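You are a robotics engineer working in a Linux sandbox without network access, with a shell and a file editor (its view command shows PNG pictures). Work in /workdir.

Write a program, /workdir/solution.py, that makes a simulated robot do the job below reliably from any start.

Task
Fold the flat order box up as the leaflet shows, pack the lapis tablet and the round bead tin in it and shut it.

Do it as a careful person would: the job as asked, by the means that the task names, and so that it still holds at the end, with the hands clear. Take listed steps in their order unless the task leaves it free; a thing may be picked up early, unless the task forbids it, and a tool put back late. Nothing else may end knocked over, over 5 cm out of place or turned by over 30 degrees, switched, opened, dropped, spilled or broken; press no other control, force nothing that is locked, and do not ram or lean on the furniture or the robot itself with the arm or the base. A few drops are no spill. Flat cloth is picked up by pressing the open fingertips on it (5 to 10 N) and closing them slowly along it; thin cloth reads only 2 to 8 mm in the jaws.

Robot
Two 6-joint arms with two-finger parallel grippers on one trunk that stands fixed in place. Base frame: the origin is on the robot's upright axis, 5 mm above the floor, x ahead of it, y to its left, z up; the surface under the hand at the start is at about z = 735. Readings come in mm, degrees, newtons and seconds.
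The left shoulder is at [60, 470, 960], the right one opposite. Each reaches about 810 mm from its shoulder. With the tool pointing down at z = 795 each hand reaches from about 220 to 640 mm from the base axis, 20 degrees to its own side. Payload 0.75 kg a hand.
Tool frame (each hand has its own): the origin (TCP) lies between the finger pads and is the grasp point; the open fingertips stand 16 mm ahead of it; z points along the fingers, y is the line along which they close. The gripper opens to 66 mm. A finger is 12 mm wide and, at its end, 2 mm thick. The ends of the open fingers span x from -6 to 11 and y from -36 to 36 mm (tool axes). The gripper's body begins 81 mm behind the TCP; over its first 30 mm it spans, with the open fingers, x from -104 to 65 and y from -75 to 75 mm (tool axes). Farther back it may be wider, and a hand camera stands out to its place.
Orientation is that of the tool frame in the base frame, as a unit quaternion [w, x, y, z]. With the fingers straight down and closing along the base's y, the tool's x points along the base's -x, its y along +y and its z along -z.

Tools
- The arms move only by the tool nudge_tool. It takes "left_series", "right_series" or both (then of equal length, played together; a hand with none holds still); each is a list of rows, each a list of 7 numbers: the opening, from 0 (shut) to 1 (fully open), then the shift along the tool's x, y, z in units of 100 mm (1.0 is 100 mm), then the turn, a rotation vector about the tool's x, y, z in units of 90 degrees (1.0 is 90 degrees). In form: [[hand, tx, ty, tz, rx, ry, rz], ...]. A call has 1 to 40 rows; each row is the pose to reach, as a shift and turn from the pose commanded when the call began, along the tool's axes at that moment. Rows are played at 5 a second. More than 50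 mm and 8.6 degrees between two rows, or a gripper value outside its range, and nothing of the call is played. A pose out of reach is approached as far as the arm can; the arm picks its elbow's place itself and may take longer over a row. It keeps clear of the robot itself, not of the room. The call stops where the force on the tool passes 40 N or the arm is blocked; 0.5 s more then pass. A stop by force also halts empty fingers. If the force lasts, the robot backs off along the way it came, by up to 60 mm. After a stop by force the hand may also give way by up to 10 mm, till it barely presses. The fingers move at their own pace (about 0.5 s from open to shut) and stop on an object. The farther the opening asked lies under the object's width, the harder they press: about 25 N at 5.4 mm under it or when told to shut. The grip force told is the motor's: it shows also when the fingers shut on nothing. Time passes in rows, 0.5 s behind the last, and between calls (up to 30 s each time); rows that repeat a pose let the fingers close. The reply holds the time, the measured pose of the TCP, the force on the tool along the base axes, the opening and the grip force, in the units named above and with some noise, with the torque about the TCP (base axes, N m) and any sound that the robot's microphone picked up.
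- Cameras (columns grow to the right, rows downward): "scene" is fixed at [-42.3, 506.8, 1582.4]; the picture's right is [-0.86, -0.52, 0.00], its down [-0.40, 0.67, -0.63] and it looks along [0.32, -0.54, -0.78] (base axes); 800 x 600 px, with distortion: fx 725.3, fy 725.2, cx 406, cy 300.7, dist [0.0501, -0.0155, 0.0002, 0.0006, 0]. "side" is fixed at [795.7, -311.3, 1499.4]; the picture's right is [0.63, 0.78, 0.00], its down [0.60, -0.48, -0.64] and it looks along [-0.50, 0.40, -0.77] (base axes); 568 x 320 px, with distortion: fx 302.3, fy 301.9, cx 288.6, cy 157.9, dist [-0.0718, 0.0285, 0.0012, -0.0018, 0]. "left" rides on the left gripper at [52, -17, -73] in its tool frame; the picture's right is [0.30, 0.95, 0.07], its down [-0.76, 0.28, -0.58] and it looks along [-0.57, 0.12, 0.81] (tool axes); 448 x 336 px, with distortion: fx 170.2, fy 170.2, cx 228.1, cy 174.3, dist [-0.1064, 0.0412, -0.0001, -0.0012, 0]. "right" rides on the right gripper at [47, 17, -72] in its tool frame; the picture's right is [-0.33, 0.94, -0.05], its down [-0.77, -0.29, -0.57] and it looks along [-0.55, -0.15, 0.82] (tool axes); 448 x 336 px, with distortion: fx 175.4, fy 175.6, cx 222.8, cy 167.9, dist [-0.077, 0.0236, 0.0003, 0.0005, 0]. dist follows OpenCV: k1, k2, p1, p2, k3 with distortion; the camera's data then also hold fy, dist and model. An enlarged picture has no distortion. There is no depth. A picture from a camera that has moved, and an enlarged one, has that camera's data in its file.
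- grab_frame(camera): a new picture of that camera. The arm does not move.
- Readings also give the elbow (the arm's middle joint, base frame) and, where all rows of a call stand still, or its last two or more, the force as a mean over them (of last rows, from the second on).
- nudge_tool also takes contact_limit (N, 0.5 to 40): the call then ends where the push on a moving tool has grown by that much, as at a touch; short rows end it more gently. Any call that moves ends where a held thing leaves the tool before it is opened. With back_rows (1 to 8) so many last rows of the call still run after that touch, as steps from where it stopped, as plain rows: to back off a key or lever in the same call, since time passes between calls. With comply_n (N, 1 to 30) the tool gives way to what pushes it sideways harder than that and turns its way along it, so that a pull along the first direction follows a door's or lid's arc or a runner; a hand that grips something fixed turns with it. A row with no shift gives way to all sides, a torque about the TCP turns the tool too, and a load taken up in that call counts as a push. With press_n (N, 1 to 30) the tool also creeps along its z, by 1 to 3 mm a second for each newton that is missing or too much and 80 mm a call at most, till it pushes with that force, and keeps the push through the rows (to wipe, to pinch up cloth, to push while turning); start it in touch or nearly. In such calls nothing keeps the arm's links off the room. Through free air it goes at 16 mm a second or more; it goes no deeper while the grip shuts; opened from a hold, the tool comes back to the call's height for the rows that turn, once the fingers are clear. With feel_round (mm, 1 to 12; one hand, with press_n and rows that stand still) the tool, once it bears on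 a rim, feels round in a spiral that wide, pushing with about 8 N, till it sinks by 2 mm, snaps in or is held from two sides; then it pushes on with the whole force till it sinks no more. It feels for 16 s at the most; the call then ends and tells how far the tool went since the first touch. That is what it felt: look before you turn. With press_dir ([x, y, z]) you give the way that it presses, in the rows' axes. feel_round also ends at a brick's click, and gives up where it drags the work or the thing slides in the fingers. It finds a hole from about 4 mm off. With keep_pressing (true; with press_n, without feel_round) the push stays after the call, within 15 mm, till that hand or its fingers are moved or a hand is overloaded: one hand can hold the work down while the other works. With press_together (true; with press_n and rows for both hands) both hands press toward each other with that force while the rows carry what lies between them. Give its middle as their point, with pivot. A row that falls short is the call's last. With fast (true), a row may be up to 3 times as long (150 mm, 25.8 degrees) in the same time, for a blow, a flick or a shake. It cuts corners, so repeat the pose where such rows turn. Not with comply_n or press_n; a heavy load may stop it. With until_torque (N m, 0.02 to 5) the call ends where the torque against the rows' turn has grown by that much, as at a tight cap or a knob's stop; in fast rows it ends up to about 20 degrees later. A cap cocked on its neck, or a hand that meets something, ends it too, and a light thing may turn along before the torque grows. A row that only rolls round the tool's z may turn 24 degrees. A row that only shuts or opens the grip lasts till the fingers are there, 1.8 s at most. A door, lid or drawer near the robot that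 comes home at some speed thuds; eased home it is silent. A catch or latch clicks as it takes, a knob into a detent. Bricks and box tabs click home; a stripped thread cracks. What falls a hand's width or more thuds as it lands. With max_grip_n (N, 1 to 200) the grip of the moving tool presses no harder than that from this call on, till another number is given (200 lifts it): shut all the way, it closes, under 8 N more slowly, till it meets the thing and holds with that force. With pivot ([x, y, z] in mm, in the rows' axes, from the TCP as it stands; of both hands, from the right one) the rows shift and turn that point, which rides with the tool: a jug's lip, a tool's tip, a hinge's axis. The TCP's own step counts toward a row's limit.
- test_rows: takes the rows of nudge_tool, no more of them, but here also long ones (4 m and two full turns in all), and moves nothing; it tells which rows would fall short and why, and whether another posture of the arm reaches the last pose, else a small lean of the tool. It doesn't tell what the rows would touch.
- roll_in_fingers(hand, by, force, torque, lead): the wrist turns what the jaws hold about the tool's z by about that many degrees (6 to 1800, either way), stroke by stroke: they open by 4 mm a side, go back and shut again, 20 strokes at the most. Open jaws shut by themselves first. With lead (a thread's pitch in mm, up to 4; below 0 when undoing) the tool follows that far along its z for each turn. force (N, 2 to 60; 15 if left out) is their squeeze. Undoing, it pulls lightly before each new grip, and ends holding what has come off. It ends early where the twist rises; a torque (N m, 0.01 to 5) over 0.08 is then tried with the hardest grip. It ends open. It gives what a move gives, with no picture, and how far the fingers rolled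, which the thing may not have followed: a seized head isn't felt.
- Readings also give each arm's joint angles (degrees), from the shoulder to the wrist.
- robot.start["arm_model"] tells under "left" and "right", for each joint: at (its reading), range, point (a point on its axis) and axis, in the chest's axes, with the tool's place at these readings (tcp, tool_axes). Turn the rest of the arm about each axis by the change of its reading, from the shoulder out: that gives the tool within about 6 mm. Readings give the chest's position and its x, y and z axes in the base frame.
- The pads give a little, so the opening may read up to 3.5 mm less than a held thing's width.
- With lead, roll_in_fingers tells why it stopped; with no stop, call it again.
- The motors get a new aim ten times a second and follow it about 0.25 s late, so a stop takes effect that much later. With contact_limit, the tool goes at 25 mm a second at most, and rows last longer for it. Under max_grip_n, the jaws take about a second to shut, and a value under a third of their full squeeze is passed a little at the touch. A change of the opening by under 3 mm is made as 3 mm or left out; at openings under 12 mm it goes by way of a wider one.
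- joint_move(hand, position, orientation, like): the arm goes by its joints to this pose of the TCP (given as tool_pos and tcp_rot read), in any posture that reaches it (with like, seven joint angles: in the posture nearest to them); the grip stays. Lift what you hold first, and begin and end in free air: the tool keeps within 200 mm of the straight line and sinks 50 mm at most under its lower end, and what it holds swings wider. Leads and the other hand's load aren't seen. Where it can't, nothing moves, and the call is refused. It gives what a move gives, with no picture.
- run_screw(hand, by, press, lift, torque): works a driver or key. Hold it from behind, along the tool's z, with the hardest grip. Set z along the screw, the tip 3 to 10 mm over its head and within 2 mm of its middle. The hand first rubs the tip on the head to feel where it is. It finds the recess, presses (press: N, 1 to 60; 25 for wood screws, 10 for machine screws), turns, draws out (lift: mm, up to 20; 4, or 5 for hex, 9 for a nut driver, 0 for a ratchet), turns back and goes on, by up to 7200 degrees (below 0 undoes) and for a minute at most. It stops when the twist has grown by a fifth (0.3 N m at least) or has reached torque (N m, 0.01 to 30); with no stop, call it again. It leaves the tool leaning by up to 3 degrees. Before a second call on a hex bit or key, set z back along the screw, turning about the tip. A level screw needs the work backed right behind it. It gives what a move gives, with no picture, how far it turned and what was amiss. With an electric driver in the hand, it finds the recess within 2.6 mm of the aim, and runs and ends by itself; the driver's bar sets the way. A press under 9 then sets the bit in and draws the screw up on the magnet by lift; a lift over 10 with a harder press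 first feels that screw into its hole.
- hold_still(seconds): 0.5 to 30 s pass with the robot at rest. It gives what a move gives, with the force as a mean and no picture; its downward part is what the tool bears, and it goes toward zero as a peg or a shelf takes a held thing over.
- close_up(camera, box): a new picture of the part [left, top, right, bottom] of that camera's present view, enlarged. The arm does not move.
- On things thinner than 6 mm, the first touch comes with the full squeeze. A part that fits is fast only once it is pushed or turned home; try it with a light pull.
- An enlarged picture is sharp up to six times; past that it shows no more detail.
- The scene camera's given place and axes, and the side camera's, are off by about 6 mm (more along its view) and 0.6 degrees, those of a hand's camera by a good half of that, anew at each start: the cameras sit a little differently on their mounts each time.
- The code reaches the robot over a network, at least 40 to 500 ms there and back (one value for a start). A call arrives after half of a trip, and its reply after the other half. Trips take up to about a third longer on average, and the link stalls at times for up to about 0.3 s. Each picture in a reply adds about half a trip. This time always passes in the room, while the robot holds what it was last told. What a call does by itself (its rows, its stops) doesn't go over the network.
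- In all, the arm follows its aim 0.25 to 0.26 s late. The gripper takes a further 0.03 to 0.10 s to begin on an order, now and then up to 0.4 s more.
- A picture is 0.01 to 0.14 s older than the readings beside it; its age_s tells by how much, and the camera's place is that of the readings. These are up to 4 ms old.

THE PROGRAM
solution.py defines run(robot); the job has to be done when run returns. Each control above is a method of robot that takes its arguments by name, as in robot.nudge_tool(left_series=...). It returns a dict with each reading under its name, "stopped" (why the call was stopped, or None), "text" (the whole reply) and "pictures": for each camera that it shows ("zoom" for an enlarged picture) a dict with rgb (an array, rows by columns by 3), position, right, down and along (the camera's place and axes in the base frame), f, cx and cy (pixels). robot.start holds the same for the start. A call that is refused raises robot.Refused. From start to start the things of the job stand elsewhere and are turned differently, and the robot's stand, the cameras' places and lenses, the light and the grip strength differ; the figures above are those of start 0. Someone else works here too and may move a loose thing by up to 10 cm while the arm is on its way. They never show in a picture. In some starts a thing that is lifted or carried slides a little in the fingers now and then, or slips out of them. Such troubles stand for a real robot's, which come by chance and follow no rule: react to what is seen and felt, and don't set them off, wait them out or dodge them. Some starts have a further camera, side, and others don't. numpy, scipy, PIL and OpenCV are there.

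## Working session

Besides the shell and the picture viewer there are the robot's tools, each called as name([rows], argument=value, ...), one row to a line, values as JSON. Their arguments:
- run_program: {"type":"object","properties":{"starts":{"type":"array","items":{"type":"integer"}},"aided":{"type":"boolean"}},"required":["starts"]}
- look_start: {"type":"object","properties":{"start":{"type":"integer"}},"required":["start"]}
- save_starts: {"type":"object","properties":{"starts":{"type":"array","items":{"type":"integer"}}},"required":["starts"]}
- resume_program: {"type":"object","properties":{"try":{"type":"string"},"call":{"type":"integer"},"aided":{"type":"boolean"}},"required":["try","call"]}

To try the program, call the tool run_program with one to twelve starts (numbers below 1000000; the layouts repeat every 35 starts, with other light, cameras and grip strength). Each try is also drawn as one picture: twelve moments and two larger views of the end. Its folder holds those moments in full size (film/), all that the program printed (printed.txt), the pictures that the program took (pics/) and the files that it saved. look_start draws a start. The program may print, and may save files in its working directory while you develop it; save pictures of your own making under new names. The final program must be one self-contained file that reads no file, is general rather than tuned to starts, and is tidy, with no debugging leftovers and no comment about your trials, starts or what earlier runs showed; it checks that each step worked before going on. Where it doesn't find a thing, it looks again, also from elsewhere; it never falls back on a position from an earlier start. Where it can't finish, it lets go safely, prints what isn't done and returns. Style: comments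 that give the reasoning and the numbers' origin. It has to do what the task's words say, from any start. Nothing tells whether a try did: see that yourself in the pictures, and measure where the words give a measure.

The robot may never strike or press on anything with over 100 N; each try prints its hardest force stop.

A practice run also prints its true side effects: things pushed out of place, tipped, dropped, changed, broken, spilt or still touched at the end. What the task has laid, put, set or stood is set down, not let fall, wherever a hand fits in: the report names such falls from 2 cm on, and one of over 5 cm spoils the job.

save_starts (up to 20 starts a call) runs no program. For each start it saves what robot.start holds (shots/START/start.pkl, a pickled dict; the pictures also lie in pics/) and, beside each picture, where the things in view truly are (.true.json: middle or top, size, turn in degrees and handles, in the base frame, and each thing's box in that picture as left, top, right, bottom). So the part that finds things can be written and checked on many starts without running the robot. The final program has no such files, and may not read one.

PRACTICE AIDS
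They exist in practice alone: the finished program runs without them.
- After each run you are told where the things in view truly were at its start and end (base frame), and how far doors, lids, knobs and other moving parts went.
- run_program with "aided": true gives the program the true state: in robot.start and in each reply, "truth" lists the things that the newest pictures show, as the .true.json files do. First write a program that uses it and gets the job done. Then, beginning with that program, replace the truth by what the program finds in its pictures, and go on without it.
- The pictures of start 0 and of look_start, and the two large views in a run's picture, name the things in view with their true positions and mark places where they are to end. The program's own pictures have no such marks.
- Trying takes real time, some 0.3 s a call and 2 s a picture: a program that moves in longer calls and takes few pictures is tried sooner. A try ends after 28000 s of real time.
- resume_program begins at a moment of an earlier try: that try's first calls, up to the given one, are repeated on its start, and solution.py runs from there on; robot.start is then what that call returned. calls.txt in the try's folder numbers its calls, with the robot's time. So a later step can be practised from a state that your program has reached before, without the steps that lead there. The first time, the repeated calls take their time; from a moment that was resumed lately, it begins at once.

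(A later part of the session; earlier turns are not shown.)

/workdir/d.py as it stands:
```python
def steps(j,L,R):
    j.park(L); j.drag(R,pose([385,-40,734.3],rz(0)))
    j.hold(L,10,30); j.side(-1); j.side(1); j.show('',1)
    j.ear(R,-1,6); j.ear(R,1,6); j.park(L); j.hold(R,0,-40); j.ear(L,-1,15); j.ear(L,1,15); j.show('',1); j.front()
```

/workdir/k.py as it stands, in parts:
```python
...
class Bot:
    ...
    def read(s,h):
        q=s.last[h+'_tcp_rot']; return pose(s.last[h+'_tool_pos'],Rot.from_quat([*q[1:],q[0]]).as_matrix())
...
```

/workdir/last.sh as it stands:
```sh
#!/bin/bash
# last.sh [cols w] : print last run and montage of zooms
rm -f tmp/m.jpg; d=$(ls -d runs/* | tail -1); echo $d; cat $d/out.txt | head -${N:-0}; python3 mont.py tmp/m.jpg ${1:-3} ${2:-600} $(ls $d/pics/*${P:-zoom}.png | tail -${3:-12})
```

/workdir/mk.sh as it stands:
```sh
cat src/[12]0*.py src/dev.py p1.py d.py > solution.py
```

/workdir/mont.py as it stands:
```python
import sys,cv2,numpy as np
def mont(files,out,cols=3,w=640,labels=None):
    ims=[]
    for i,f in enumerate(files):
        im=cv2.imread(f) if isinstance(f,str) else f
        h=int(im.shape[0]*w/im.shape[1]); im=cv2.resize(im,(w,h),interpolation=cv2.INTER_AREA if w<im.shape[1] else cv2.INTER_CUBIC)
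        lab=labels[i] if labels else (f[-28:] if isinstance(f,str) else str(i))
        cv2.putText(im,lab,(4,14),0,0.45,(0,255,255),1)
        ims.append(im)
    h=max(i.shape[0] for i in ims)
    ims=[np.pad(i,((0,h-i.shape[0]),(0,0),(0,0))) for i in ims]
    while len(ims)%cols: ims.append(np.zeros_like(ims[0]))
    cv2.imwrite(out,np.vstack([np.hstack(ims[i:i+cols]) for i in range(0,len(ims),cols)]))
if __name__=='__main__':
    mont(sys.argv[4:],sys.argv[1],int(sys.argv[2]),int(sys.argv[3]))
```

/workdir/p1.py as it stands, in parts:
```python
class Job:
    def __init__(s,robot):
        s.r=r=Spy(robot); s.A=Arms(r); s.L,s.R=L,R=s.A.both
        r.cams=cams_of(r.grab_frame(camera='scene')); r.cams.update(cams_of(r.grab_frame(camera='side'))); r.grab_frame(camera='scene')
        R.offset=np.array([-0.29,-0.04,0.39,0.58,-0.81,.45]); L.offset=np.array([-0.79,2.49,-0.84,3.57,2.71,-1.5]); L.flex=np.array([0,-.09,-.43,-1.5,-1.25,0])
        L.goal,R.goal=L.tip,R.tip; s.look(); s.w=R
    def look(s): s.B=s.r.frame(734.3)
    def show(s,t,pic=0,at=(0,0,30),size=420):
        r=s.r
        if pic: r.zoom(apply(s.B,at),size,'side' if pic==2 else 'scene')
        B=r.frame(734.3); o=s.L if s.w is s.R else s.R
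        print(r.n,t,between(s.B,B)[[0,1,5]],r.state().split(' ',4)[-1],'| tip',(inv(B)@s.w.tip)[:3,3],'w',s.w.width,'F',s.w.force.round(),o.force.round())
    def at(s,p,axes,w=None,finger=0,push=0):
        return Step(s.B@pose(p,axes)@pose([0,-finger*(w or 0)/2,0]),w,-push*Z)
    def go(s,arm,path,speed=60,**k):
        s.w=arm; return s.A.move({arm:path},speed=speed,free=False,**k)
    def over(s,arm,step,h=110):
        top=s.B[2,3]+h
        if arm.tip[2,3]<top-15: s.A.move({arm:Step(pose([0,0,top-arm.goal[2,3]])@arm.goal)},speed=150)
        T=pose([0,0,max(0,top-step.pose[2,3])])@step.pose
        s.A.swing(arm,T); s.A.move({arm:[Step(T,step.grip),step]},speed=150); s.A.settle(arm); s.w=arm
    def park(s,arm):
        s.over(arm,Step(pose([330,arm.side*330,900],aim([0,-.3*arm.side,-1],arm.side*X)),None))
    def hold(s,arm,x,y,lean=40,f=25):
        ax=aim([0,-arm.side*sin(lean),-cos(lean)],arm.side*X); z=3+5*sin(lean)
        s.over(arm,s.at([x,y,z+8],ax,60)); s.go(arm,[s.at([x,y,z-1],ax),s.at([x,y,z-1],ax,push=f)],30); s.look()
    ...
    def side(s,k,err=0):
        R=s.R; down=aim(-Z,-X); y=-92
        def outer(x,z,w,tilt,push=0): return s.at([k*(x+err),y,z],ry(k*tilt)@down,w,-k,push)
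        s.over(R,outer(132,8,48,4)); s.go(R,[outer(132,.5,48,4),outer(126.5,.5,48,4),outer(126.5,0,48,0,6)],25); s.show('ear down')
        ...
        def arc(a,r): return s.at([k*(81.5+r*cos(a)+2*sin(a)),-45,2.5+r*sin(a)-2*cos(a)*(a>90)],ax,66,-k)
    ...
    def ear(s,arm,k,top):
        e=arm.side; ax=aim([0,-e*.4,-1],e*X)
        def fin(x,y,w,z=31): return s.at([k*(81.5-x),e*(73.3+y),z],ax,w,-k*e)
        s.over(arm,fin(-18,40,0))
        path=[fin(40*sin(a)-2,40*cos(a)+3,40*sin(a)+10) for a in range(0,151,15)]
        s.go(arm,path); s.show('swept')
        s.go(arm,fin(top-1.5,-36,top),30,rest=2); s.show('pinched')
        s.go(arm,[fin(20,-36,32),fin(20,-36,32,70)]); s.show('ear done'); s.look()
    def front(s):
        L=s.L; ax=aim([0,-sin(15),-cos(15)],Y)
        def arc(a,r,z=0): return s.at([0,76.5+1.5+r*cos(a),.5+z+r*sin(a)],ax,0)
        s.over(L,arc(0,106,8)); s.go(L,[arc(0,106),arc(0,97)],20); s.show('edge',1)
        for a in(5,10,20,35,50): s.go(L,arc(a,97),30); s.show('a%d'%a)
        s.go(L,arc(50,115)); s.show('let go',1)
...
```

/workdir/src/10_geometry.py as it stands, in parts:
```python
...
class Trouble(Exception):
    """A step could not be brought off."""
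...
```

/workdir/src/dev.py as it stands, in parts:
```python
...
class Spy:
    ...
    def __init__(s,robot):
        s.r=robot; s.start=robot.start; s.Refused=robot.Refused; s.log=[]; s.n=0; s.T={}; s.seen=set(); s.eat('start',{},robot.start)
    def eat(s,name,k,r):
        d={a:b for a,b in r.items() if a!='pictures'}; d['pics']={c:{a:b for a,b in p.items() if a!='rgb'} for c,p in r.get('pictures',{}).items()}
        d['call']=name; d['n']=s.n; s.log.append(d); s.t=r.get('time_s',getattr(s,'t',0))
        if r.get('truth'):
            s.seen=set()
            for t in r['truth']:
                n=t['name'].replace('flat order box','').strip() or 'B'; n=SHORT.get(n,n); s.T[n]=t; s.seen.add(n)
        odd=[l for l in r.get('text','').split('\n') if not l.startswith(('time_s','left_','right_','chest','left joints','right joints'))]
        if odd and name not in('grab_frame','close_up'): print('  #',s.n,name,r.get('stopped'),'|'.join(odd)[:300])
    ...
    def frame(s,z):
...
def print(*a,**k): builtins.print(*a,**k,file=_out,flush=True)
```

```bash
cd /workdir && sed -i "s/    def look(s): s.B=s.r.frame(734.3)/    def look(s):\n        if not hasattr(s,'B') or type(s.r.r).__name__!='Fake': s.B=s.r.frame(734.3)/" p1.py && sed -i "s/if not l.startswith(('time_s'/if l and not l.startswith(('stops so','time_s'/" src/dev.py && bash mk.sh && python3 fake.py 7; tail -2 out.txt
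```

```text
118 a50 [  5.6 -34.7  -7.2] t0  | tip [-25.  171.   83.4] w 0.0 F [-0.  0. -1.] [-0.  0.  0.]
120 let go [  5.6 -34.7  -7.2] t0  | tip [-26.9 183.5  96.1] w 0.0 F [-0.  0. -1.] [-0.  0.  0.]
```

run_program(starts=[7], aided=true)

```text
start 7: the program crashed; ended at 16 s after 15 calls; force stops 0; side effects: none; picture: runs/021_start7/film.png
truly, at the start (base frame, mm): flat order box middle [391.0, -75.0, 736.0], turned 173.0 degrees; lapis tablet middle [486.0, 283.0, 742.0], turned 86.0 degrees; flat order box inside top [390.0, -76.0, 737.0], turned 173.0 degrees; round bead tin middle [370.0, 200.0, 743.0], turned 9.0 degrees; flat order box inner wall middle [410.0, 79.0, 736.0], turned to 0.0 degrees (shut 90.0, open 0.0); flat order box wall top middle [407.0, 52.0, 736.0], turned to -0.0 degrees (shut 90.0, open 0.0); flat order box front wall middle [403.0, 25.0, 736.0], turned to -0.0 degrees (shut 90.0, open 0.0); flat order box right front ear middle [299.0, 40.0, 736.0], turned to -0.0 degrees (shut 90.0, open 0.0); flat order box right back ear middle [273.0, -161.0, 736.0], turned to 0.0 degrees (shut 90.0, open 0.0); flat order box back wall middle [378.0, -175.0, 736.0], turned to -0.0 degrees (shut 90.0, open 0.0); flat order box right side middle [286.0, -61.0, 736.0], turned to -0.0 degrees (shut 90.0, open 0.0); flat order box left front ear middle [508.0, 14.0, 736.0], turned to -0.0 degrees (shut 90.0, open 0.0); flat order box right lid wing middle [271.0, -260.0, 736.0], turned to 0.0 degrees (shut 90.0, open 0.0); flat order box lid middle [366.0, -269.0, 736.0], turned to 0.0 degrees (shut 90.0, open 0.0); flat order box left back ear middle [483.0, -187.0, 736.0], turned to 0.0 degrees (shut 90.0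, open 0.0); flat order box left side middle [495.0, -88.0, 736.0], turned to -0.0 degrees (shut 90.0, open 0.0)
truly, at the end (base frame, mm): flat order box middle [392.0, -47.0, 736.0], turned 175.0 degrees; lapis tablet middle [486.0, 283.0, 742.0], turned 86.0 degrees; flat order box inside top [392.0, -48.0, 737.0], turned 175.0 degrees; round bead tin middle [370.0, 200.0, 743.0], turned 9.0 degrees; flat order box back wall middle [383.0, -147.0, 736.0], turned to -0.0 degrees (shut 90.0, open 0.0); flat order box right back ear middle [278.0, -137.0, 736.0], turned to 0.0 degrees (shut 90.0, open 0.0); flat order box right side middle [287.0, -37.0, 736.0], turned to 0.0 degrees (shut 90.0, open 0.0); flat order box left back ear middle [489.0, -156.0, 736.0], turned to 0.0 degrees (shut 90.0, open 0.0); flat order box left side middle [498.0, -56.0, 736.0], turned to 0.0 degrees (shut 90.0, open 0.0); flat order box lid middle [375.0, -242.0, 736.0], turned to 0.0 degrees (shut 90.0, open 0.0); flat order box front wall middle [401.0, 54.0, 736.0], turned to 0.0 degrees (shut 90.0, open 0.0); flat order box right lid wing middle [280.0, -237.0, 736.0], turned to 0.0 degrees (shut 90.0, open 0.0); flat order box left lid wing middle [470.0, -254.0, 736.0], turned to 0.0 degrees (shut 90.0, open 0.0); flat order box wall top middle [404.0, 81.0, 736.0], turned to -0.0 degrees (shut 90.0, open 0.0); flat order box right front ear middle [296.0, 65.0, 736.0], turned to 0.0 degrees (shut 90.0, open 0.0); flat order box left front ear middle [507.0, 46.0, 736.0], turned to 0.0 degrees (shut 90.0, open 0.0)
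truly, parts that move: flat order box inner wall turns from 90 (shut) to 0 (open) degrees: 0 at the start, 0 to 0 on the way, 0 at the end; flat order box wall top turns from 90 (shut) to 0 (open) degrees: -0 at the start, -0 to -0 on the way, -0 at the end; flat order box front wall turns from 90 (shut) to 0 (open) degrees: -0 at the start, -0 to -0 on the way, 0 at the end; flat order box right front ear turns from 90 (shut) to 0 (open) degrees: -0 at the start, -0 to -0 on the way, 0 at the end; flat order box right back ear turns from 90 (shut) to 0 (open) degrees: 0 at the start, 0 to 0 on the way, 0 at the end; flat order box back wall turns from 90 (shut) to 0 (open) degrees: -0 at the start, -0 to -0 on the way, -0 at the end; flat order box right side turns from 90 (shut) to 0 (open) degrees: -0 at the start, -0 to -0 on the way, 0 at the end; flat order box left front ear turns from 90 (shut) to 0 (open) degrees: -0 at the start, -0 to -0 on the way, 0 at the end
Traceback (most recent call last):
  File "solution.py", line 415, in run
    try: steps(j,j.L,j.R)
         ~~~~~^^^^^^^^^^^
  File "solution.py", line 419, in steps
    j.hold(L,10,30); j.side(-1); j.side(1); j.show('',1)
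    ~~~~~~^^^^^^^^^
  File "solution.py", line 381, in hold
    s.over(arm,s.at([x,y,z+8],ax,60)); s.go(arm,[s.at([x,y,z-1],ax),s.at([x,y,z-1],ax,push=f)],30); s.look()
    ~~~~~~^^^^^^^^^^^^^^^^^^^^^^^^^^^
  File "solution.py", line 376, in over
    s.A.swing(arm,T); s.A.move({arm:[Step(T,step.grip),step]},speed=150); s.A.settle(arm); s.w=arm
    ~~~~~~~~~^^^^^^^
  File "solution.py", line 231, in swing
    self.call("joint_move", hand=arm.name, position=tcp[:3, 3].tolist(), like=like.tolist(),
    ~~~~~~~~~^^^^^^^^^^^^^^^^^^^^^^^^^^^^^^^^^^^^^^^^^^^^^^^^^^^^^^^^^^^^^^^^^^^^^^^^^^^^^^^
  File "solution.py", line 218, in call
    self.reply = getattr(self.robot, tool)(**arguments)
                 ~~~~~~~~~~~~~~~~~~~~~~~~~^^^^^^^^^^^^^
  File "solution.py", line 331, in f
    r=getattr(s.r,name)(**k); s.n+=1; s.eat(name,k,r); return r
Refused: it found no way there; nothing moved
```

```bash
cd /workdir && N=70 bash last.sh 4 450 4
```

```text
runs/021_start7
12 pressed [ 0. -0. -0.] t0  | tip [  0.4 -60.6   3.6] w 66.0 F [-3. -3.  2.] [ 5. -2. -0.]
13 dragged [ 7.6 -7.5 -5.2] t0  | tip [  0.6 -55.9   2.1] w 66.0 F [-5. -9. 10.] [ 5. -2. -0.]
14 up [ 7.3 -6.7 -5.1] t0  | tip [ -2.1 -51.6  20.4] w 66.0 F [ 1.  0. -4.] [ 5. -2.  0.]ls: cannot access 'runs/021_start7/pics/*zoom.png': No such file or directory
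Traceback (most recent call last):
  File "/workdir/mont.py", line 15, in <module>
    mont(sys.argv[4:],sys.argv[1],int(sys.argv[2]),int(sys.argv[3]))
    ~~~~^^^^^^^^^^^^^^^^^^^^^^^^^^^^^^^^^^^^^^^^^^^^^^^^^^^^^^^^^^^^
  File "/workdir/mont.py", line 10, in mont
    h=max(i.shape[0] for i in ims)
ValueError: max() iterable argument is empty
```

View /workdir/tmp/m.jpg

```text
The path /workdir/tmp/m.jpg does not exist. Please provide a valid path.
```

```bash
cd /workdir && sed -i "s/push=8)/push=20)/g" p1.py && sed -i "s/rz(0)))/rz(0))); j.park(R)/" d.py && bash mk.sh && python3 fake.py 7; tail -1 out.txt
```

```text
123 let go [  5.6 -34.7  -7.2] t0  | tip [-26.9 183.5  96.1] w 0.0 F [-0.  0. -1.] [-0.  0.  0.]
```

run_program(starts=[7], aided=true)

```text
start 7: the program ran to its end; ended at 183 s after 117 calls; force stops 0; side effects: order box is still touched; picture: runs/022_start7/film.png
truly, at the start (base frame, mm): flat order box middle [391.0, -75.0, 736.0], turned 173.0 degrees; lapis tablet middle [486.0, 283.0, 742.0], turned 86.0 degrees; flat order box inside top [390.0, -76.0, 737.0], turned 173.0 degrees; round bead tin middle [370.0, 200.0, 743.0], turned 9.0 degrees; flat order box inner wall middle [410.0, 79.0, 736.0], turned to 0.0 degrees (shut 90.0, open 0.0); flat order box wall top middle [407.0, 52.0, 736.0], turned to -0.0 degrees (shut 90.0, open 0.0); flat order box front wall middle [403.0, 25.0, 736.0], turned to -0.0 degrees (shut 90.0, open 0.0); flat order box right front ear middle [299.0, 40.0, 736.0], turned to -0.0 degrees (shut 90.0, open 0.0); flat order box right back ear middle [273.0, -161.0, 736.0], turned to 0.0 degrees (shut 90.0, open 0.0); flat order box back wall middle [378.0, -175.0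, 736.0], turned to -0.0 degrees (shut 90.0, open 0.0); flat order box right side middle [286.0, -61.0, 736.0], turned to -0.0 degrees (shut 90.0, open 0.0); flat order box left front ear middle [508.0, 14.0, 736.0], turned to -0.0 degrees (shut 90.0, open 0.0); flat order box right lid wing middle [271.0, -260.0, 736.0], turned to 0.0 degrees (shut 90.0, open 0.0); flat order box lid middle [366.0, -269.0, 736.0], turned to 0.0 degrees (shut 90.0, open 0.0); flat order box left back ear middle [483.0, -187.0, 736.0], turned to 0.0 degrees (shut 90.0, open 0.0); flat order box left side middle [495.0, -88.0, 736.0], turned to -0.0 degrees (shut 90.0, open 0.0)
truly, at the end (base frame, mm): flat order box middle [394.0, -39.0, 736.0], turned 179.0 degrees; lapis tablet middle [486.0, 283.0, 742.0], turned 86.0 degrees; flat order box inside top [394.0, -41.0, 737.0], turned 179.0 degrees; round bead tin middle [370.0, 200.0, 743.0], turned 9.0 degrees; flat order box back wall middle [392.0, -140.0, 736.0], turned to 0.0 degrees (shut 90.0, open 0.0); flat order box inner wall middle [397.0, 116.0, 736.0], turned to -0.0 degrees (shut 90.0, open 0.0); flat order box wall top middle [397.0, 89.0, 736.0], turned to -0.0 degrees (shut 90.0, open 0.0); flat order box left back ear middle [497.0, -142.0, 736.0], turned to 0.0 degrees (shut 90.0, open 0.0); flat order box right back ear middle [286.0, -137.0, 736.0], turned to 0.0 degrees (shut 90.0, open 0.0); flat order box left side middle [499.0, -41.0, 736.0], turned to 0.0 degrees (shut 90.0, open 0.0); flat order box front wall middle [396.0, 62.0, 736.0], turned to 0.1 degrees (shut 90.0, open 0.0); flat order box right side middle [288.0, -37.0, 736.0], turned to 0.0 degrees (shut 90.0, open 0.0); flat order box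 lid middle [389.0, -235.0, 736.0], turned to -0.0 degrees (shut 90.0, open 0.0); flat order box right front ear middle [291.0, 66.0, 736.0], turned to 0.0 degrees (shut 90.0, open 0.0); flat order box left front ear middle [502.0, 61.0, 736.0], turned to 0.0 degrees (shut 90.0, open 0.0); flat order box left lid wing middle [485.0, -240.0, 736.0], turned to 0.0 degrees (shut 90.0, open 0.0)
truly, parts that move: flat order box inner wall turns from 90 (shut) to 0 (open) degrees: 0 at the start, 0 to 0 on the way, -0 at the end; flat order box wall top turns from 90 (shut) to 0 (open) degrees: -0 at the start, -0 to -0 on the way, -0 at the end; flat order box front wall turns from 90 (shut) to 0 (open) degrees: -0 at the start, -0 to 0.1 on the way, 0.1 at the end; flat order box right front ear turns from 90 (shut) to 0 (open) degrees: -0 at the start, -0 to -0 on the way, 0 at the end; flat order box right back ear turns from 90 (shut) to 0 (open) degrees: 0 at the start, 0 to 0.2 on the way, 0 at the end; flat order box back wall turns from 90 (shut) to 0 (open) degrees: -0 at the start, -0 to 0.1 on the way, 0 at the end; flat order box right side turns from 90 (shut) to 0 (open) degrees: -0 at the start, -0 to -0 on the way, 0 at the end; flat order box left front ear turns from 90 (shut) to 0 (open) degrees: -0 at the start, -0 to -0 on the way, 0 at the end
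```

```bash
cd /workdir && N=70 bash last.sh 4 450 4 2>&1 | grep -v '^ *[~F]'
```

```text
runs/022_start7
12 pressed [ 0. -0. -0.] t0  | tip [  0.7 -60.1   2.1] w 66.0 F [2. 1. 7.] [ 6. -1. -0.]
13 dragged [ 5.7 -9.2 -2.1] t0  | tip [  1.5 -59.6   2.1] w 66.0 F [ -4. -12.  22.] [ 5. -2. -0.]
14 up [ 3.7 -7.4 -1.8] t0  | tip [ -2.  -52.2  19.6] w 66.0 F [ 2.  1. -3.] [ 6. -2.  0.]
31 ear down [ 0. -0.  0.] t0  | tip [-103.2  -93.     2.2] w 47.6 F [-6. -8. 13.] [ 2. -1. 12.]
32 w45 [ 0. -0.  0.] t0  | tip [-103.5  -92.5    2.2] w 46.4 F [2. 1. 5.] [ 1. -0. 12.]
33 w42 [ 0. -0.  0.] t0  | tip [-105.4  -91.4    2.2] w 42.4 F [ 3.  3. -2.] [ 0.  0. 13.]
34 w36 [0.5 0.1 0.5] t0  | tip [-108.1  -90.6    2.2] w 36.0 F [-3. -1.  8.] [ 1. -2. 11.]
35 tilted [-0.  0.  0.] t0  | tip [-111.3  -93.5   25.3] w 35.6 F [-5. -4.  1.] [-0. -1. 13.]
36 let go [-0.  0.  0.] t0  | tip [-96.9 -93.   53.1] w 66.0 F [-1. -1. -4.] [ 1. -0. 12.]
38 pushed [3.2 2.8 0.3] t0  | tip [-25.4 -40.8  34.2] w 66.0 F [-12. -14.   9.] [ 2.  3. 13.]
39 held [3.6 2.8 0.5] t0  | tip [-25.5 -40.3  34.1] w 66.0 F [-12. -11.   7.] [ 4.  1. 14.]
40 side done [3.6 2.8 0.5] t0  | tip [-69.9 -44.8  69.8] w 66.0 F [-0. -0. -4.] [ 1.  3. 16.]
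48 ear down [-0.1 -0.  -0.1] t0 Lb1 | tip [104.5 -94.2   1.3] w 48.4 F [6. 5. 2.] [ 3.  0. 13.]
49 w45 [-0.3 -0.  -0.2] t0 Lb1 | tip [105.3 -93.9   1.2] w 46.4 F [-9. -6.  9.] [ 2.  0. 13.]
50 w42 [-0.3 -0.  -0.2] t0 Lb1 | tip [105.9 -94.2   1.2] w 44.4 F [-3. -2.  9.] [ 3.  0. 13.]
51 w36 [-0.7 -0.2 -0.5] t0  | tip [107.9 -93.2   1.4] w 35.6 F [6. 4. 8.] [ 3. -1. 12.]
52 tilted [-0.  0.  0.] t0  | tip [111.1 -95.3  22.7] w 35.6 F [1. 1. 2.] [ 2. -0. 13.]
53 let go [-0.  0.  0.] t0  | tip [ 97.4 -93.9  52.3] w 65.6 F [ 5.  4. -5.] [ 3.  1. 14.]
55 pushed [ 2.1  1.6 -0.1] t0  | tip [ 34.3 -50.6  39.2] w 65.6 F [10. -2.  1.] [ 2.  4. 13.]
56 held [2.  1.8 0. ] t0  | tip [ 34.3 -50.9  39.1] w 65.6 F [ 9. -3.  0.] [ 1.  4. 15.]
57 side done [3.6 3.2 0.1] t0  | tip [ 64.5 -45.9  70.1] w 65.6 F [ 0.  1. -4.] [ 2.  4. 17.]
58  [-0.  0.  0.] t0  | tip [ 64.5 -45.9  70.1] w 65.6 F [ 0.  1. -4.] [ 2.  4. 17.]
66 swept [-0.1 -0.1 -0.2] t0  | tip [-77.4 -43.   30.1] w 30.0 F [-4. -4.  2.] [ 3.  1. 16.]
67 pinched [-0.1 -0.1 -0.2] t0  | tip [-80.  -40.   29.5] w 6.0 F [-2. -5.  2.] [ 3.  2. 16.]
68 ear done [-0.1 -0.1 -0.2] t0  | tip [-75.6 -36.9  70.5] w 32.0 F [ 0.  0. -5.] [ 3.  2. 15.]
75 swept [-0.4 -0.  -0. ] t0  | tip [ 78.2 -41.6  30.6] w 30.4 F [-5. -5.  2.] [ 2.  3. 16.]
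76 pinched [-0.4 -0.  -0. ] t0  | tip [ 80.6 -37.1  30.8] w 5.0 F [-6. -5.  2.] [ 1.  4. 15.]
77 ear done [-0.4 -0.  -0. ] t0  | tip [ 79.2 -36.6  72.3] w 32.0 F [-0.  0. -4.] [ 1.  4. 15.]
93 swept [-0.   0.1  0. ] t0  | tip [-76.9  42.4  31.8] w 29.6 F [-4.  6.  1.] [ 0. -0. 17.]
94 pinched [-0.   0.3  0. ] t0  | tip [-74.1  36.7  32.5] w 14.6 F [-4.  6.  2.] [ 1. -1. 16.]
95 ear done [-0.   0.3  0. ] t0  | tip [-77.5  37.1  71. ] w 31.6 F [-2.  1. -4.] [ 1. -1. 15.]
100 swept [ 0.1  0.  -0.1] t0  | tip [77.8 42.1 31.7] w 29.8 F [-8.  8.  2.] [ 2.  1. 16.]
101 pinched [ 0.1  0.  -0.1] t0  | tip [75.4 37.  32.2] w 14.8 F [-10.   8.   1.] [ 1.  0. 16.]
102 ear done [ 0.1  0.  -0.1] t0  | tip [78.7 38.  69.9] w 31.8 F [-2.  2. -3.] [ 2.  1. 15.]
103  [ 0.  0. -0.] t0  | tip [78.7 38.  69.9] w 31.8 F [-2.  2. -3.] [ 2.  1. 15.]
110 edge [ 0.  0. -0.] t0  | tip [ -1.9 176.5  -1. ] w 0.0 F [-5.  4.  3.] [ 2.  0. 15.]
111 a5 [ 0.  0. -0.] t0  | tip [ -0.8 174.6   8.3] w 0.0 F [ 0. -1. -4.] [ 2.  2. 15.]
112 a10 [ 0.  0. -0.] t0  | tip [  0.3 173.4  17.4] w 0.0 F [-1.  1. -3.] [ 2.  0. 16.]
113 a20 [ 0.  0. -0.] t0  | tip [ -0.  168.9  33.8] w 0.0 F [-0.  0. -3.] [ 2.  1. 16.]
114 a35 [ 0.  0. -0.] t0  | tip [ -0.7 156.7  56.2] w 0.0 F [-1.  1. -4.] [ 3.  0. 17.]
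115 a50 [ 0.  0. -0.] t0  | tip [ -0.7 140.4  75.5] w 0.0 F [-2.  0. -3.] [ 2.  1. 16.]
117 let go [ 0.  0. -0.] t0  | tip [  1.1 153.9  87.9] w 0.0 F [ 5. -5. -2.] [ 2. -1. 16.]
```

```bash
cd /workdir && python3 - <<'EOF'
s=open('p1.py').read()
a=s.index("        def outer("); b=s.index("        s.look()\n        s.go(R,[s.at([k*(81.5+3")
s=s[:a]+'''        def inner(x,z,w,push=0): return s.at([k*(x+err),y,z],down,w,k,push)
        def cu(): s.r.close_up(camera='right',box=[130,90,330,200]); s.r.grab_frame(camera='side')
        s.over(R,inner(78,9,52)); s.go(R,[inner(78,3,52),inner(78,0,52,8)],25); s.show('ear down')
        s.go(R,inner(91,0,52,8),6); cu(); s.show('slid')
        s.go(R,inner(85.5,-1,42.8,8)._replace(grip=36),15,rest=3); cu(); s.show('pinched')
        if R.width<39: raise Trouble('no ear')
'''+s[b:]
s=s.replace("s.go(L,[arc(0,106),arc(0,97)],20); s.show('edge',1)","s.go(L,[arc(0,106),arc(0,94)],20); s.r.close_up(camera='left',box=[170,100,290,190]); s.show('edge',1)").replace("arc(a,97)","arc(a,95)")
open('p1.py','w').write(s)
EOF
cat > d.py <<'EOF'
def steps(j,L,R):
    j.side(-1); j.side(1); j.show('',1)
    j.ear(R,-1,6); j.ear(R,1,6); j.park(L); j.hold(R,0,-40); j.ear(L,-1,15); j.ear(L,1,15); j.show('',1); j.front()
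EOF
bash mk.sh; sed -n 20,28p runs/022_start7/calls.txt
```

```text
20 24.1 s nudge_tool
21 24.9 s nudge_tool
22 25.8 s nudge_tool
23 26.6 s nudge_tool
24 28.8 s nudge_tool
25 30.4 s joint_move
26 32.1 s nudge_tool
27 32.9 s nudge_tool
28 33.7 s nudge_tool
```

resume_program(try="022_start7", call=24, aided=true)

```text
start 7: the program crashed; ended at 29 s after 3 calls; force stops 0; side effects: order box is still touched; picture: runs/023_start7/film.png
truly, at the start (base frame, mm): flat order box middle [391.0, -75.0, 736.0], turned 173.0 degrees; lapis tablet middle [486.0, 283.0, 742.0], turned 86.0 degrees; flat order box inside top [390.0, -76.0, 737.0], turned 173.0 degrees; round bead tin middle [370.0, 200.0, 743.0], turned 9.0 degrees; flat order box inner wall middle [410.0, 79.0, 736.0], turned to 0.0 degrees (shut 90.0, open 0.0); flat order box wall top middle [407.0, 52.0, 736.0], turned to -0.0 degrees (shut 90.0, open 0.0); flat order box front wall middle [403.0, 25.0, 736.0], turned to -0.0 degrees (shut 90.0, open 0.0); flat order box right front ear middle [299.0, 40.0, 736.0], turned to -0.0 degrees (shut 90.0, open 0.0); flat order box right back ear middle [273.0, -161.0, 736.0], turned to 0.0 degrees (shut 90.0, open 0.0); flat order box back wall middle [378.0, -175.0, 736.0], turned to -0.0 degrees (shut 90.0, open 0.0); flat order box right side middle [286.0, -61.0, 736.0], turned to -0.0 degrees (shut 90.0, open 0.0); flat order box left front ear middle [508.0, 14.0, 736.0], turned to -0.0 degrees (shut 90.0, open 0.0); flat order box right lid wing middle [271.0, -260.0, 736.0], turned to 0.0 degrees (shut 90.0, open 0.0); flat order box lid middle [366.0, -269.0, 736.0], turned to 0.0 degrees (shut 90.0, open 0.0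); flat order box left back ear middle [483.0, -187.0, 736.0], turned to 0.0 degrees (shut 90.0, open 0.0); flat order box left side middle [495.0, -88.0, 736.0], turned to -0.0 degrees (shut 90.0, open 0.0)
truly, at the end (base frame, mm): flat order box middle [389.0, -47.0, 736.0], turned 178.0 degrees; lapis tablet middle [486.0, 283.0, 742.0], turned 86.0 degrees; flat order box inside top [389.0, -49.0, 737.0], turned 178.0 degrees; round bead tin middle [370.0, 200.0, 743.0], turned 9.0 degrees; flat order box front wall middle [392.0, 53.0, 736.0], turned to 0.1 degrees (shut 90.0, open 0.0); flat order box wall top middle [393.0, 81.0, 736.0], turned to -0.0 degrees (shut 90.0, open 0.0); flat order box left side middle [494.0, -51.0, 736.0], turned to 0.0 degrees (shut 90.0, open 0.0); flat order box left front ear middle [498.0, 52.0, 736.0], turned to 0.0 degrees (shut 90.0, open 0.0); flat order box inner wall middle [394.0, 108.0, 736.0], turned to -0.0 degrees (shut 90.0, open 0.0); flat order box right side middle [283.0, -44.0, 736.0], turned to 0.0 degrees (shut 90.0, open 0.0); flat order box right front ear middle [287.0, 59.0, 736.0], turned to 0.0 degrees (shut 90.0, open 0.0); flat order box back wall middle [385.0, -148.0, 736.0], turned to 0.0 degrees (shut 90.0, open 0.0); flat order box left back ear middle [491.0, -151.0, 736.0], turned to 0.1 degrees (shut 90.0, open 0.0); flat order box right back ear middle [280.0, -144.0, 736.0], turned to 0.2 degrees (shut 90.0, open 0.0); flat order box lid flap middle [379.0, -334.0, 736.0], turned to 0.0 degrees (shut 90.0, open 0.0); flat order box right lid wing middle [287.0, -243.0, 736.0], turned to 0.0 degrees (shut 90.0, open 0.0)
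truly, parts that move: flat order box inner wall turns from 90 (shut) to 0 (open) degrees: 0 at the start, 0 to 0 on the way, -0 at the end; flat order box wall top turns from 90 (shut) to 0 (open) degrees: -0 at the start, -0 to -0 on the way, -0 at the end; flat order box front wall turns from 90 (shut) to 0 (open) degrees: -0 at the start, -0 to 0.1 on the way, 0.1 at the end; flat order box right front ear turns from 90 (shut) to 0 (open) degrees: -0 at the start, -0 to -0 on the way, 0 at the end; flat order box right back ear turns from 90 (shut) to 0 (open) degrees: 0 at the start, 0 to 0.2 on the way, 0.2 at the end; flat order box back wall turns from 90 (shut) to 0 (open) degrees: -0 at the start, -0 to 0.1 on the way, 0 at the end; flat order box right side turns from 90 (shut) to 0 (open) degrees: -0 at the start, -0 to -0 on the way, 0 at the end; flat order box left front ear turns from 90 (shut) to 0 (open) degrees: -0 at the start, -0 to -0 on the way, 0 at the end
Traceback (most recent call last):
  File "solution.py", line 417, in run
    j=Job(robot)
  File "solution.py", line 360, in __init__
    L.goal,R.goal=L.tip,R.tip; s.look(); s.w=R
                               ~~~~~~^^
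  File "solution.py", line 362, in look
    if not hasattr(s,'B') or type(s.r.r).__name__!='Fake': s.B=s.r.frame(734.3)
                                                               ~~~~~~~~~^^^^^^^
  File "solution.py", line 346, in frame
    if n=='Fl': p=(0,-76.7-48*cos(s.T['Bk']['now'])-143.2*cos(s.T['Bk']['now']+s.T['Lid']['now']))
                                                                               ~~~^^^^^^^
KeyError: 'Lid'
```

```bash
cd /workdir && N=70 bash last.sh 4 450 8 2>&1 | grep -v '^ *[~F]'
```

```text
runs/023_start7
ls: cannot access 'runs/023_start7/pics/*zoom.png': No such file or directory
Traceback (most recent call last):
ValueError: max() iterable argument is empty
```

View /workdir/tmp/m.jpg

```text
The path /workdir/tmp/m.jpg does not exist. Please provide a valid path.
```

```bash
cd /workdir && sed -i "s/s.T={}; s.seen/s.T={n:{'now':0} for n in SHORT.values()}; s.seen/" src/dev.py && sed -i "s/; r.grab_frame(camera='scene')$//" p1.py && bash mk.sh && cat > last.sh <<'EOF'
#!/bin/bash
# last.sh [cols w count] : print last run and montage of zooms
d=$(ls -d runs/* | tail -1); echo $d; cat $d/out.txt | tail -${N:-0}; f=$(ls $d/pics/*${P:-zoom}.png 2>/dev/null | tail -${3:-12})
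if [ -n "$f" ]; then python3 mont.py tmp/m.jpg ${1:-3} ${2:-600} $f; else python3 -c "import cv2,numpy;cv2.imwrite('tmp/m.jpg',numpy.zeros((8,8)))"; fi
EOF
```

```text
(no output)
```

resume_program(try="022_start7", call=24, aided=true)

```text
start 7: the program crashed; ended at 79 s after 30 calls; force stops 0; side effects: order box is still touched; order box left back ear is still touched; picture: runs/024_start7/film.png
truly, at the start (base frame, mm): flat order box middle [391.0, -75.0, 736.0], turned 173.0 degrees; lapis tablet middle [486.0, 283.0, 742.0], turned 86.0 degrees; flat order box inside top [390.0, -76.0, 737.0], turned 173.0 degrees; round bead tin middle [370.0, 200.0, 743.0], turned 9.0 degrees; flat order box inner wall middle [410.0, 79.0, 736.0], turned to 0.0 degrees (shut 90.0, open 0.0); flat order box wall top middle [407.0, 52.0, 736.0], turned to -0.0 degrees (shut 90.0, open 0.0); flat order box front wall middle [403.0, 25.0, 736.0], turned to -0.0 degrees (shut 90.0, open 0.0); flat order box right front ear middle [299.0, 40.0, 736.0], turned to -0.0 degrees (shut 90.0, open 0.0); flat order box right back ear middle [273.0, -161.0, 736.0], turned to 0.0 degrees (shut 90.0, open 0.0); flat order box back wall middle [378.0, -175.0, 736.0], turned to -0.0 degrees (shut 90.0, open 0.0); flat order box right side middle [286.0, -61.0, 736.0], turned to -0.0 degrees (shut 90.0, open 0.0); flat order box left front ear middle [508.0, 14.0, 736.0], turned to -0.0 degrees (shut 90.0, open 0.0); flat order box right lid wing middle [271.0, -260.0, 736.0], turned to 0.0 degrees (shut 90.0, open 0.0); flat order box lid middle [366.0, -269.0, 736.0], turned to 0.0 degrees (shut 90.0, open 0.0); flat order box left back ear middle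 [483.0, -187.0, 736.0], turned to 0.0 degrees (shut 90.0, open 0.0); flat order box left side middle [495.0, -88.0, 736.0], turned to -0.0 degrees (shut 90.0, open 0.0)
truly, at the end (base frame, mm): flat order box middle [394.0, -47.0, 736.0], turned 179.0 degrees; lapis tablet middle [486.0, 283.0, 742.0], turned 86.0 degrees; flat order box inside top [394.0, -49.0, 737.0], turned 179.0 degrees; round bead tin middle [370.0, 200.0, 743.0], turned 9.0 degrees; flat order box left back ear middle [498.0, -149.0, 736.0], turned to -0.0 degrees (shut 90.0, open 0.0); flat order box front wall middle [396.0, 54.0, 736.0], turned to 0.6 degrees (shut 90.0, open 0.0); flat order box wall top middle [396.0, 81.0, 736.0], turned to -0.0 degrees (shut 90.0, open 0.0); flat order box left side middle [500.0, -49.0, 736.0], turned to 0.0 degrees (shut 90.0, open 0.0); flat order box back wall middle [392.0, -148.0, 736.0], turned to 0.0 degrees (shut 90.0, open 0.0); flat order box left lid wing middle [486.0, -248.0, 736.0], turned to 0.0 degrees (shut 90.0, open 0.0); flat order box right side middle [304.0, -45.0, 758.0], turned to 68.6 degrees (shut 90.0, open 0.0); flat order box inner wall middle [397.0, 108.0, 736.0], turned to -0.0 degrees (shut 90.0, open 0.0); flat order box left front ear middle [501.0, 54.0, 736.0], turned to 1.1 degrees (shut 90.0, open 0.0); flat order box right front ear middle [306.0, 57.0, 758.0], turned to 0.1 degrees (shut 90.0, open 0.0); flat order box lid middle [391.0, -243.0, 736.0], turned to -0.0 degrees (shut 90.0, open 0.0); flat order box right back ear middle [302.0, -145.0, 758.0], turned to -1.3 degrees (shut 90.0, open 0.0)
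truly, parts that move: flat order box inner wall turns from 90 (shut) to 0 (open) degrees: 0 at the start, 0 to 0 on the way, -0 at the end; flat order box wall top turns from 90 (shut) to 0 (open) degrees: -0 at the start, -0 to -0 on the way, -0 at the end; flat order box front wall turns from 90 (shut) to 0 (open) degrees: -0 at the start, -0 to 1.3 on the way, 0.6 at the end; flat order box right front ear turns from 90 (shut) to 0 (open) degrees: -0 at the start, -0 to 0.1 on the way, 0.1 at the end; flat order box right back ear turns from 90 (shut) to 0 (open) degrees: 0 at the start, -1.4 to 1.1 on the way, -1.3 at the end; flat order box back wall turns from 90 (shut) to 0 (open) degrees: -0 at the start, -1 to -0 on the way, 0 at the end; flat order box right side turns from 90 (shut) to 0 (open) degrees: -0 at the start, -0 to 116.7 on the way, 68.6 at the end; flat order box left front ear turns from 90 (shut) to 0 (open) degrees: -0 at the start, -0 to 1.3 on the way, 1.1 at the end
Traceback (most recent call last):
  File "solution.py", line 418, in run
    try: steps(j,j.L,j.R)
         ~~~~~^^^^^^^^^^^
  File "solution.py", line 421, in steps
    j.side(-1); j.side(1); j.show('',1)
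                ~~~~~~^^^
  File "solution.py", line 393, in side
    if R.width<39: raise Trouble('no ear')
                   ^^^^^^^^^^^^^^^^^^^^^^^
<run_path>.Trouble: no ear
```

```bash
cd /workdir && N=70 bash last.sh 4 450 8
```

```text
runs/024_start7
8 ear down [ 0. -0.  0.] t0  | tip [-103.5  -91.4    2.4] w 51.6 F [-2. -4. 12.] [ 2. -3. 12.]
11 slid [ 0. -0.  0.] t0  | tip [-111.2  -92.4    1.5] w 52.8 F [ 7.  4. -0.] [ 0.  0. 15.]
14 pinched [-2.2 -0.1 -1.5] t0  | tip [-106.   -95.9   -0.8] w 41.4 F [-8. -8. 13.] [ 2. -2. 10.]
15 tilted [-2.4  0.  -1.2] t1 Rs48 Lf1 Rb1 F1 Bk-1 | tip [-97.8 -96.8  22.2] w 41.4 F [ 0. -3. -2.] [-2.  1. 18.]
16 let go [-2.4  0.3 -1.3] t0 Rs19 Lf1 Rb-1 F1 | tip [-90.3 -94.7  52.6] w 66.0 F [-1. -1. -4.] [-0. -2. 12.]
18 pushed [8.3 1.4 2.6] t0 Rs116 Lf1 Rb-1 | tip [-33.4 -36.4  34. ] w 66.0 F [-12.  -9.  10.] [ 4.  1. 11.]
19 held [8.5 1.7 2.6] t0 Rs117 Lf1 Rb-1 | tip [-33.  -36.4  33.7] w 66.0 F [-10.  -8.   8.] [ 3. -1. 12.]
20 side done [8.6 1.6 2.6] t0 Rs69 Lf1 Rb-1 | tip [-75.2 -41.   69.5] w 66.0 F [ 1. -0. -4.] [ 1.  1. 14.]
24 ear down [ 0.  -0.1 -0. ] t0 Rs69 Lf1 Rb-1 | tip [105.9 -91.    1.6] w 52.4 F [ 2.  1. 16.] [ 2. -1. 11.]
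27 slid [ 1.3 -0.4  1. ] t0 Rs69 Lf1 Rb-1 | tip [106.3 -91.6   1. ] w 53.6 F [-16.  -8.  15.] [ 3. -1. 12.]
30 pinched [ 1.6 -0.4  1.1] t0 Rs69 Lf1 Rb-1 | tip [105.8 -92.9   1.5] w 35.8 F [9. 6. 0.] [ 2.  1. 14.]
```

View /workdir/tmp/m.jpg

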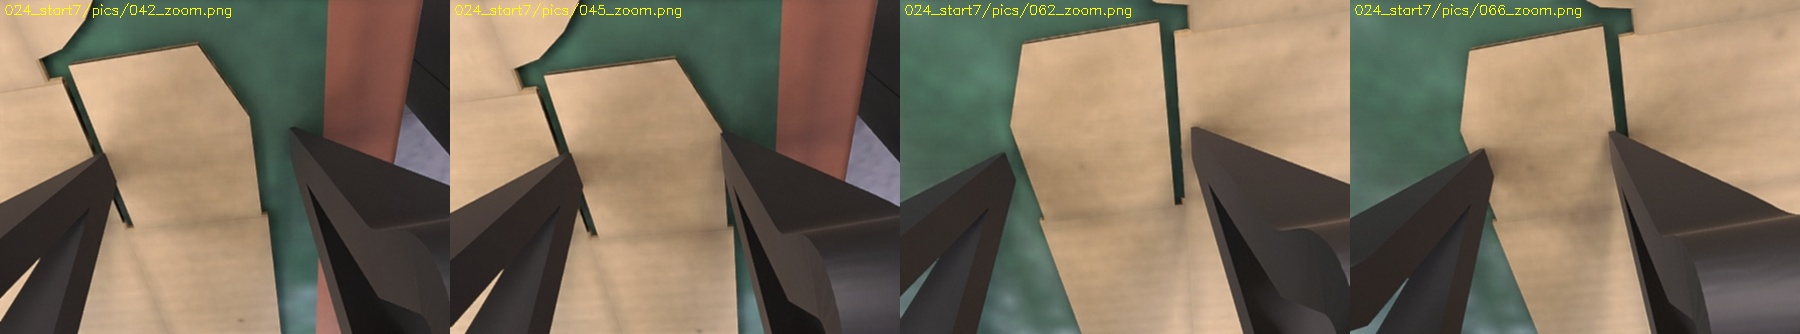

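```bash
cd /workdir
cat kin0.py cal2.py; python3 -c "
import cv2,json
print(cv2.imread('runs/024_start7/pics/042_zoom.png').shape); print(open('runs/024_start7/pics/042_zoom.json').read()[:600])"; nproc
```

```text
from lib0 import *
def Rx(a): c,s=np.cos(a),np.sin(a); return np.array([[1,0,0],[0,c,-s],[0,s,c]])
def Ry(a): c,s=np.cos(a),np.sin(a); return np.array([[c,0,s],[0,1,0],[-s,0,c]])
def Rz(a): c,s=np.cos(a),np.sin(a); return np.array([[c,-s,0],[s,c,0],[0,0,1]])
R0=np.array([[0,0,1.],[0,1,0],[-1,0,0]])
SH={'left':np.array([60,470,960.]),'right':np.array([60,-470,960.])}
def joints(l,h):
    q=np.radians(np.delete(l[h+'_joint angles'],2))
    return q*([-1,1,1,-1,1,-1] if h=='left' else 1)
def fk(h,q,full=False):
    A=Rz(q[0]); B=A@Ry(q[1]); e=SH[h]+B@[60,0,300]; C=B@Ry(q[2]-np.pi/2); w=e+C@[300,0,0]; D=C@Rx(q[3]); E=D@Ry(q[4]); F=E@Rx(q[5])
    T=pose(w+F@[200,0,0],F@R0)
    if full: return T,np.array([SH[h],SH[h],e,w,w,w]),np.array([A[:,2],B[:,1],C[:,1],D[:,0],E[:,1],F[:,0]])
    return T
half=[(0,177.5),(27,177.5),(29,180.5),(60,180.5),(62,177.5),(75.5,177.5),(78.3,131.4),(78.3,124.6),(82.6,124.6),None,(84.5,124.6),(84.5,133),(117.3,133),(127.3,113.6),(127.3,73.3),(129.3,73.3),(129.3,-73.3),(127.3,-73.3),(127.3,-108),(117.5,-127.6),(84.5,-127.6),None,(78,-131),(85,-132),(93,-137),(101,-146),(109,-158),(117,-174),(117,-245),(77.5,-260),(77.5,-267.6),(72,-267.6),(60.5,-307),(0,-307)]
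def outline(step=4):
    P=[];N=[]
    for a,b in zip(half,half[1:]):
        if a is None or b is None: continue
        a=np.array(a);b=np.array(b); L=np.linalg.norm(b-a)
        if L<7: continue
        d=(b-a)/L
        for t in np.linspace(3,L-3,int(L/step)):
            for s in(1,-1): P.append([*(a+d*t)*[s,1],3]); N.append([-d[1]*s,d[0],0])
    return np.array(P),np.array(N)
def campose(c): return pose(c['position'],Rot.from_matrix(np.column_stack([c['right'],c['down'],c['along']])).as_matrix())
def pix(c,Q):
    x=Q[...,0]/Q[...,2];y=Q[...,1]/Q[...,2];k=c.get('dist')
    if k is not None:
        r2=x*x+y*y; s=1+k[0]*r2+k[1]*r2*r2+k[4]*r2**3
        x,y=x*s+2*k[2]*x*y+k[3]*(r2+2*x*x),y*s+k[2]*(r2+2*y*y)+2*k[3]*x*y
    return np.stack([c['f']*x+c['cx'],c.get('fy',c['f'])*y+c['cy']],-1)
def app(T,P): return P@T[:3,:3].T+T[:3,3]
def dT(x): return pose(x[:3],Rot.from_rotvec(np.radians(x[3:6])).as_matrix())
def vec(T): return np.r_[T[:3,3],np.degrees(Rot.from_matrix(T[:3,:3]).as_rotvec())]
from scipy.optimize import least_squares
def fitflat(c,rgb,M,rs=(40,25,15,8,4,3)):
    P,N=outline(); im=cv2.GaussianBlur(rgb.astype(np.float32),(0,0),0.7)
    for r in rs:
        Q=app(M,P); u=pix(c,Q); Tn=np.cross(N,[0,0,1]); t=pix(c,app(M,P+Tn))-u; n=np.c_[-t[:,1],t[:,0]]; n/=np.linalg.norm(n,axis=1)[:,None]
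        n*=np.sign((n*(pix(c,app(M,P+N))-u)).sum(1))[:,None]
        s=np.arange(-r-4,r+4.1,.5); S=(u[:,None]+n[:,None]*s[:,None]).astype(np.float32)
        v=cv2.remap(im,S[...,0],S[...,1],cv2.INTER_LINEAR)
        ch=(v[...,0]-v[...,1])/(v[...,0]+v[...,1]+10)
        g=v[:,7:-9,0]-v[:,9:-7,0]; ok=(ch[:,:-16]>0.01)&(v[:,:-16,0]>100)&(ch[:,16:]<-0.04)
        g2=g*ok; i=g2.argmax(1).clip(1,g.shape[1]-2); k=np.arange(len(i)); good=(g2[k,i]>10)&(Q[:,2]>20)
        a,b_,d=g[k,i-1],g[k,i],g[k,i+1]; off=s[8:-8][i]+.5*np.clip((a-d)/(2*(a-2*b_+d)-1e-6),-1,1)
        tg=u+n*off[:,None]
        f=lambda x:((pix(c,app(dT(x)@M,P[good]))-tg[good])*n[good]).sum(1)
        o=least_squares(f,np.zeros(6),loss='cauchy',f_scale=r/6); M=dT(o.x)@M
    return M,good.sum(),np.median(abs(o.fun)),(good,o.fun,Q[good,2])
from kin0 import *
np.set_printoptions(precision=2)
B,D=pickle.load(open('tmp/cal7.pkl','rb'))
def grav(h,q):
    T,P,A=fk(h,q,True)
    ms=[(0.8,(P[1]+P[2])/2,1),(0.75,(P[2]+P[3])/2,2),(0.9,T[:3,3]-T[:3,2]*130-T[:3,0]*10,5)]
    return np.array([sum(np.cross(c-P[j],[0,0,-9.81*m])@A[j] for m,c,k in ms if k>=j)/1000 for j in range(6)])
for h in('right','left'):
    d=[x for x in D if x[0]==h]
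    G=[grav(h,x[1]) for x in d]
    for mode in(0,1,2):
        def res(x):
            o=[]
            for (_,q,T,m,M),g in zip(d,G):
                dq=x[:6]+(mode>0)*x[12:18]*g+(mode>1)*x[18:24]*np.tanh(g/.1)
                Tt=fk(h,q+np.radians(dq))@inv(fk(h,q))@T
                e=vec(inv(Tt)@B@inv(M)@inv(m@dT(x[6:12])))
                o.append(e*[1,1,1,3,3,3])
            return np.r_[np.ravel(o),x*.1]
        o=least_squares(res,np.zeros(24),loss='soft_l1'); r=o.fun[:-24].reshape(-1,6)/[1,1,1,3,3,3]
        print(h,mode,'rms',r.std(0),'\n  off',o.x[:6],'cam',o.x[6:12],'flex',o.x[12:18],o.x[18:24])
    print(r)
(333, 448, 3)
{"position": [259.1, -190.6, 822.8], "right": [-0.9834, 0.1782, -0.0347], "down": [0.1201, 0.7818, 0.6119], "along": [0.1362, 0.5975, -0.7902], "f": 374.6, "cx": 221.4, "cy": 202.9, "age_s": 0.043}
2
```

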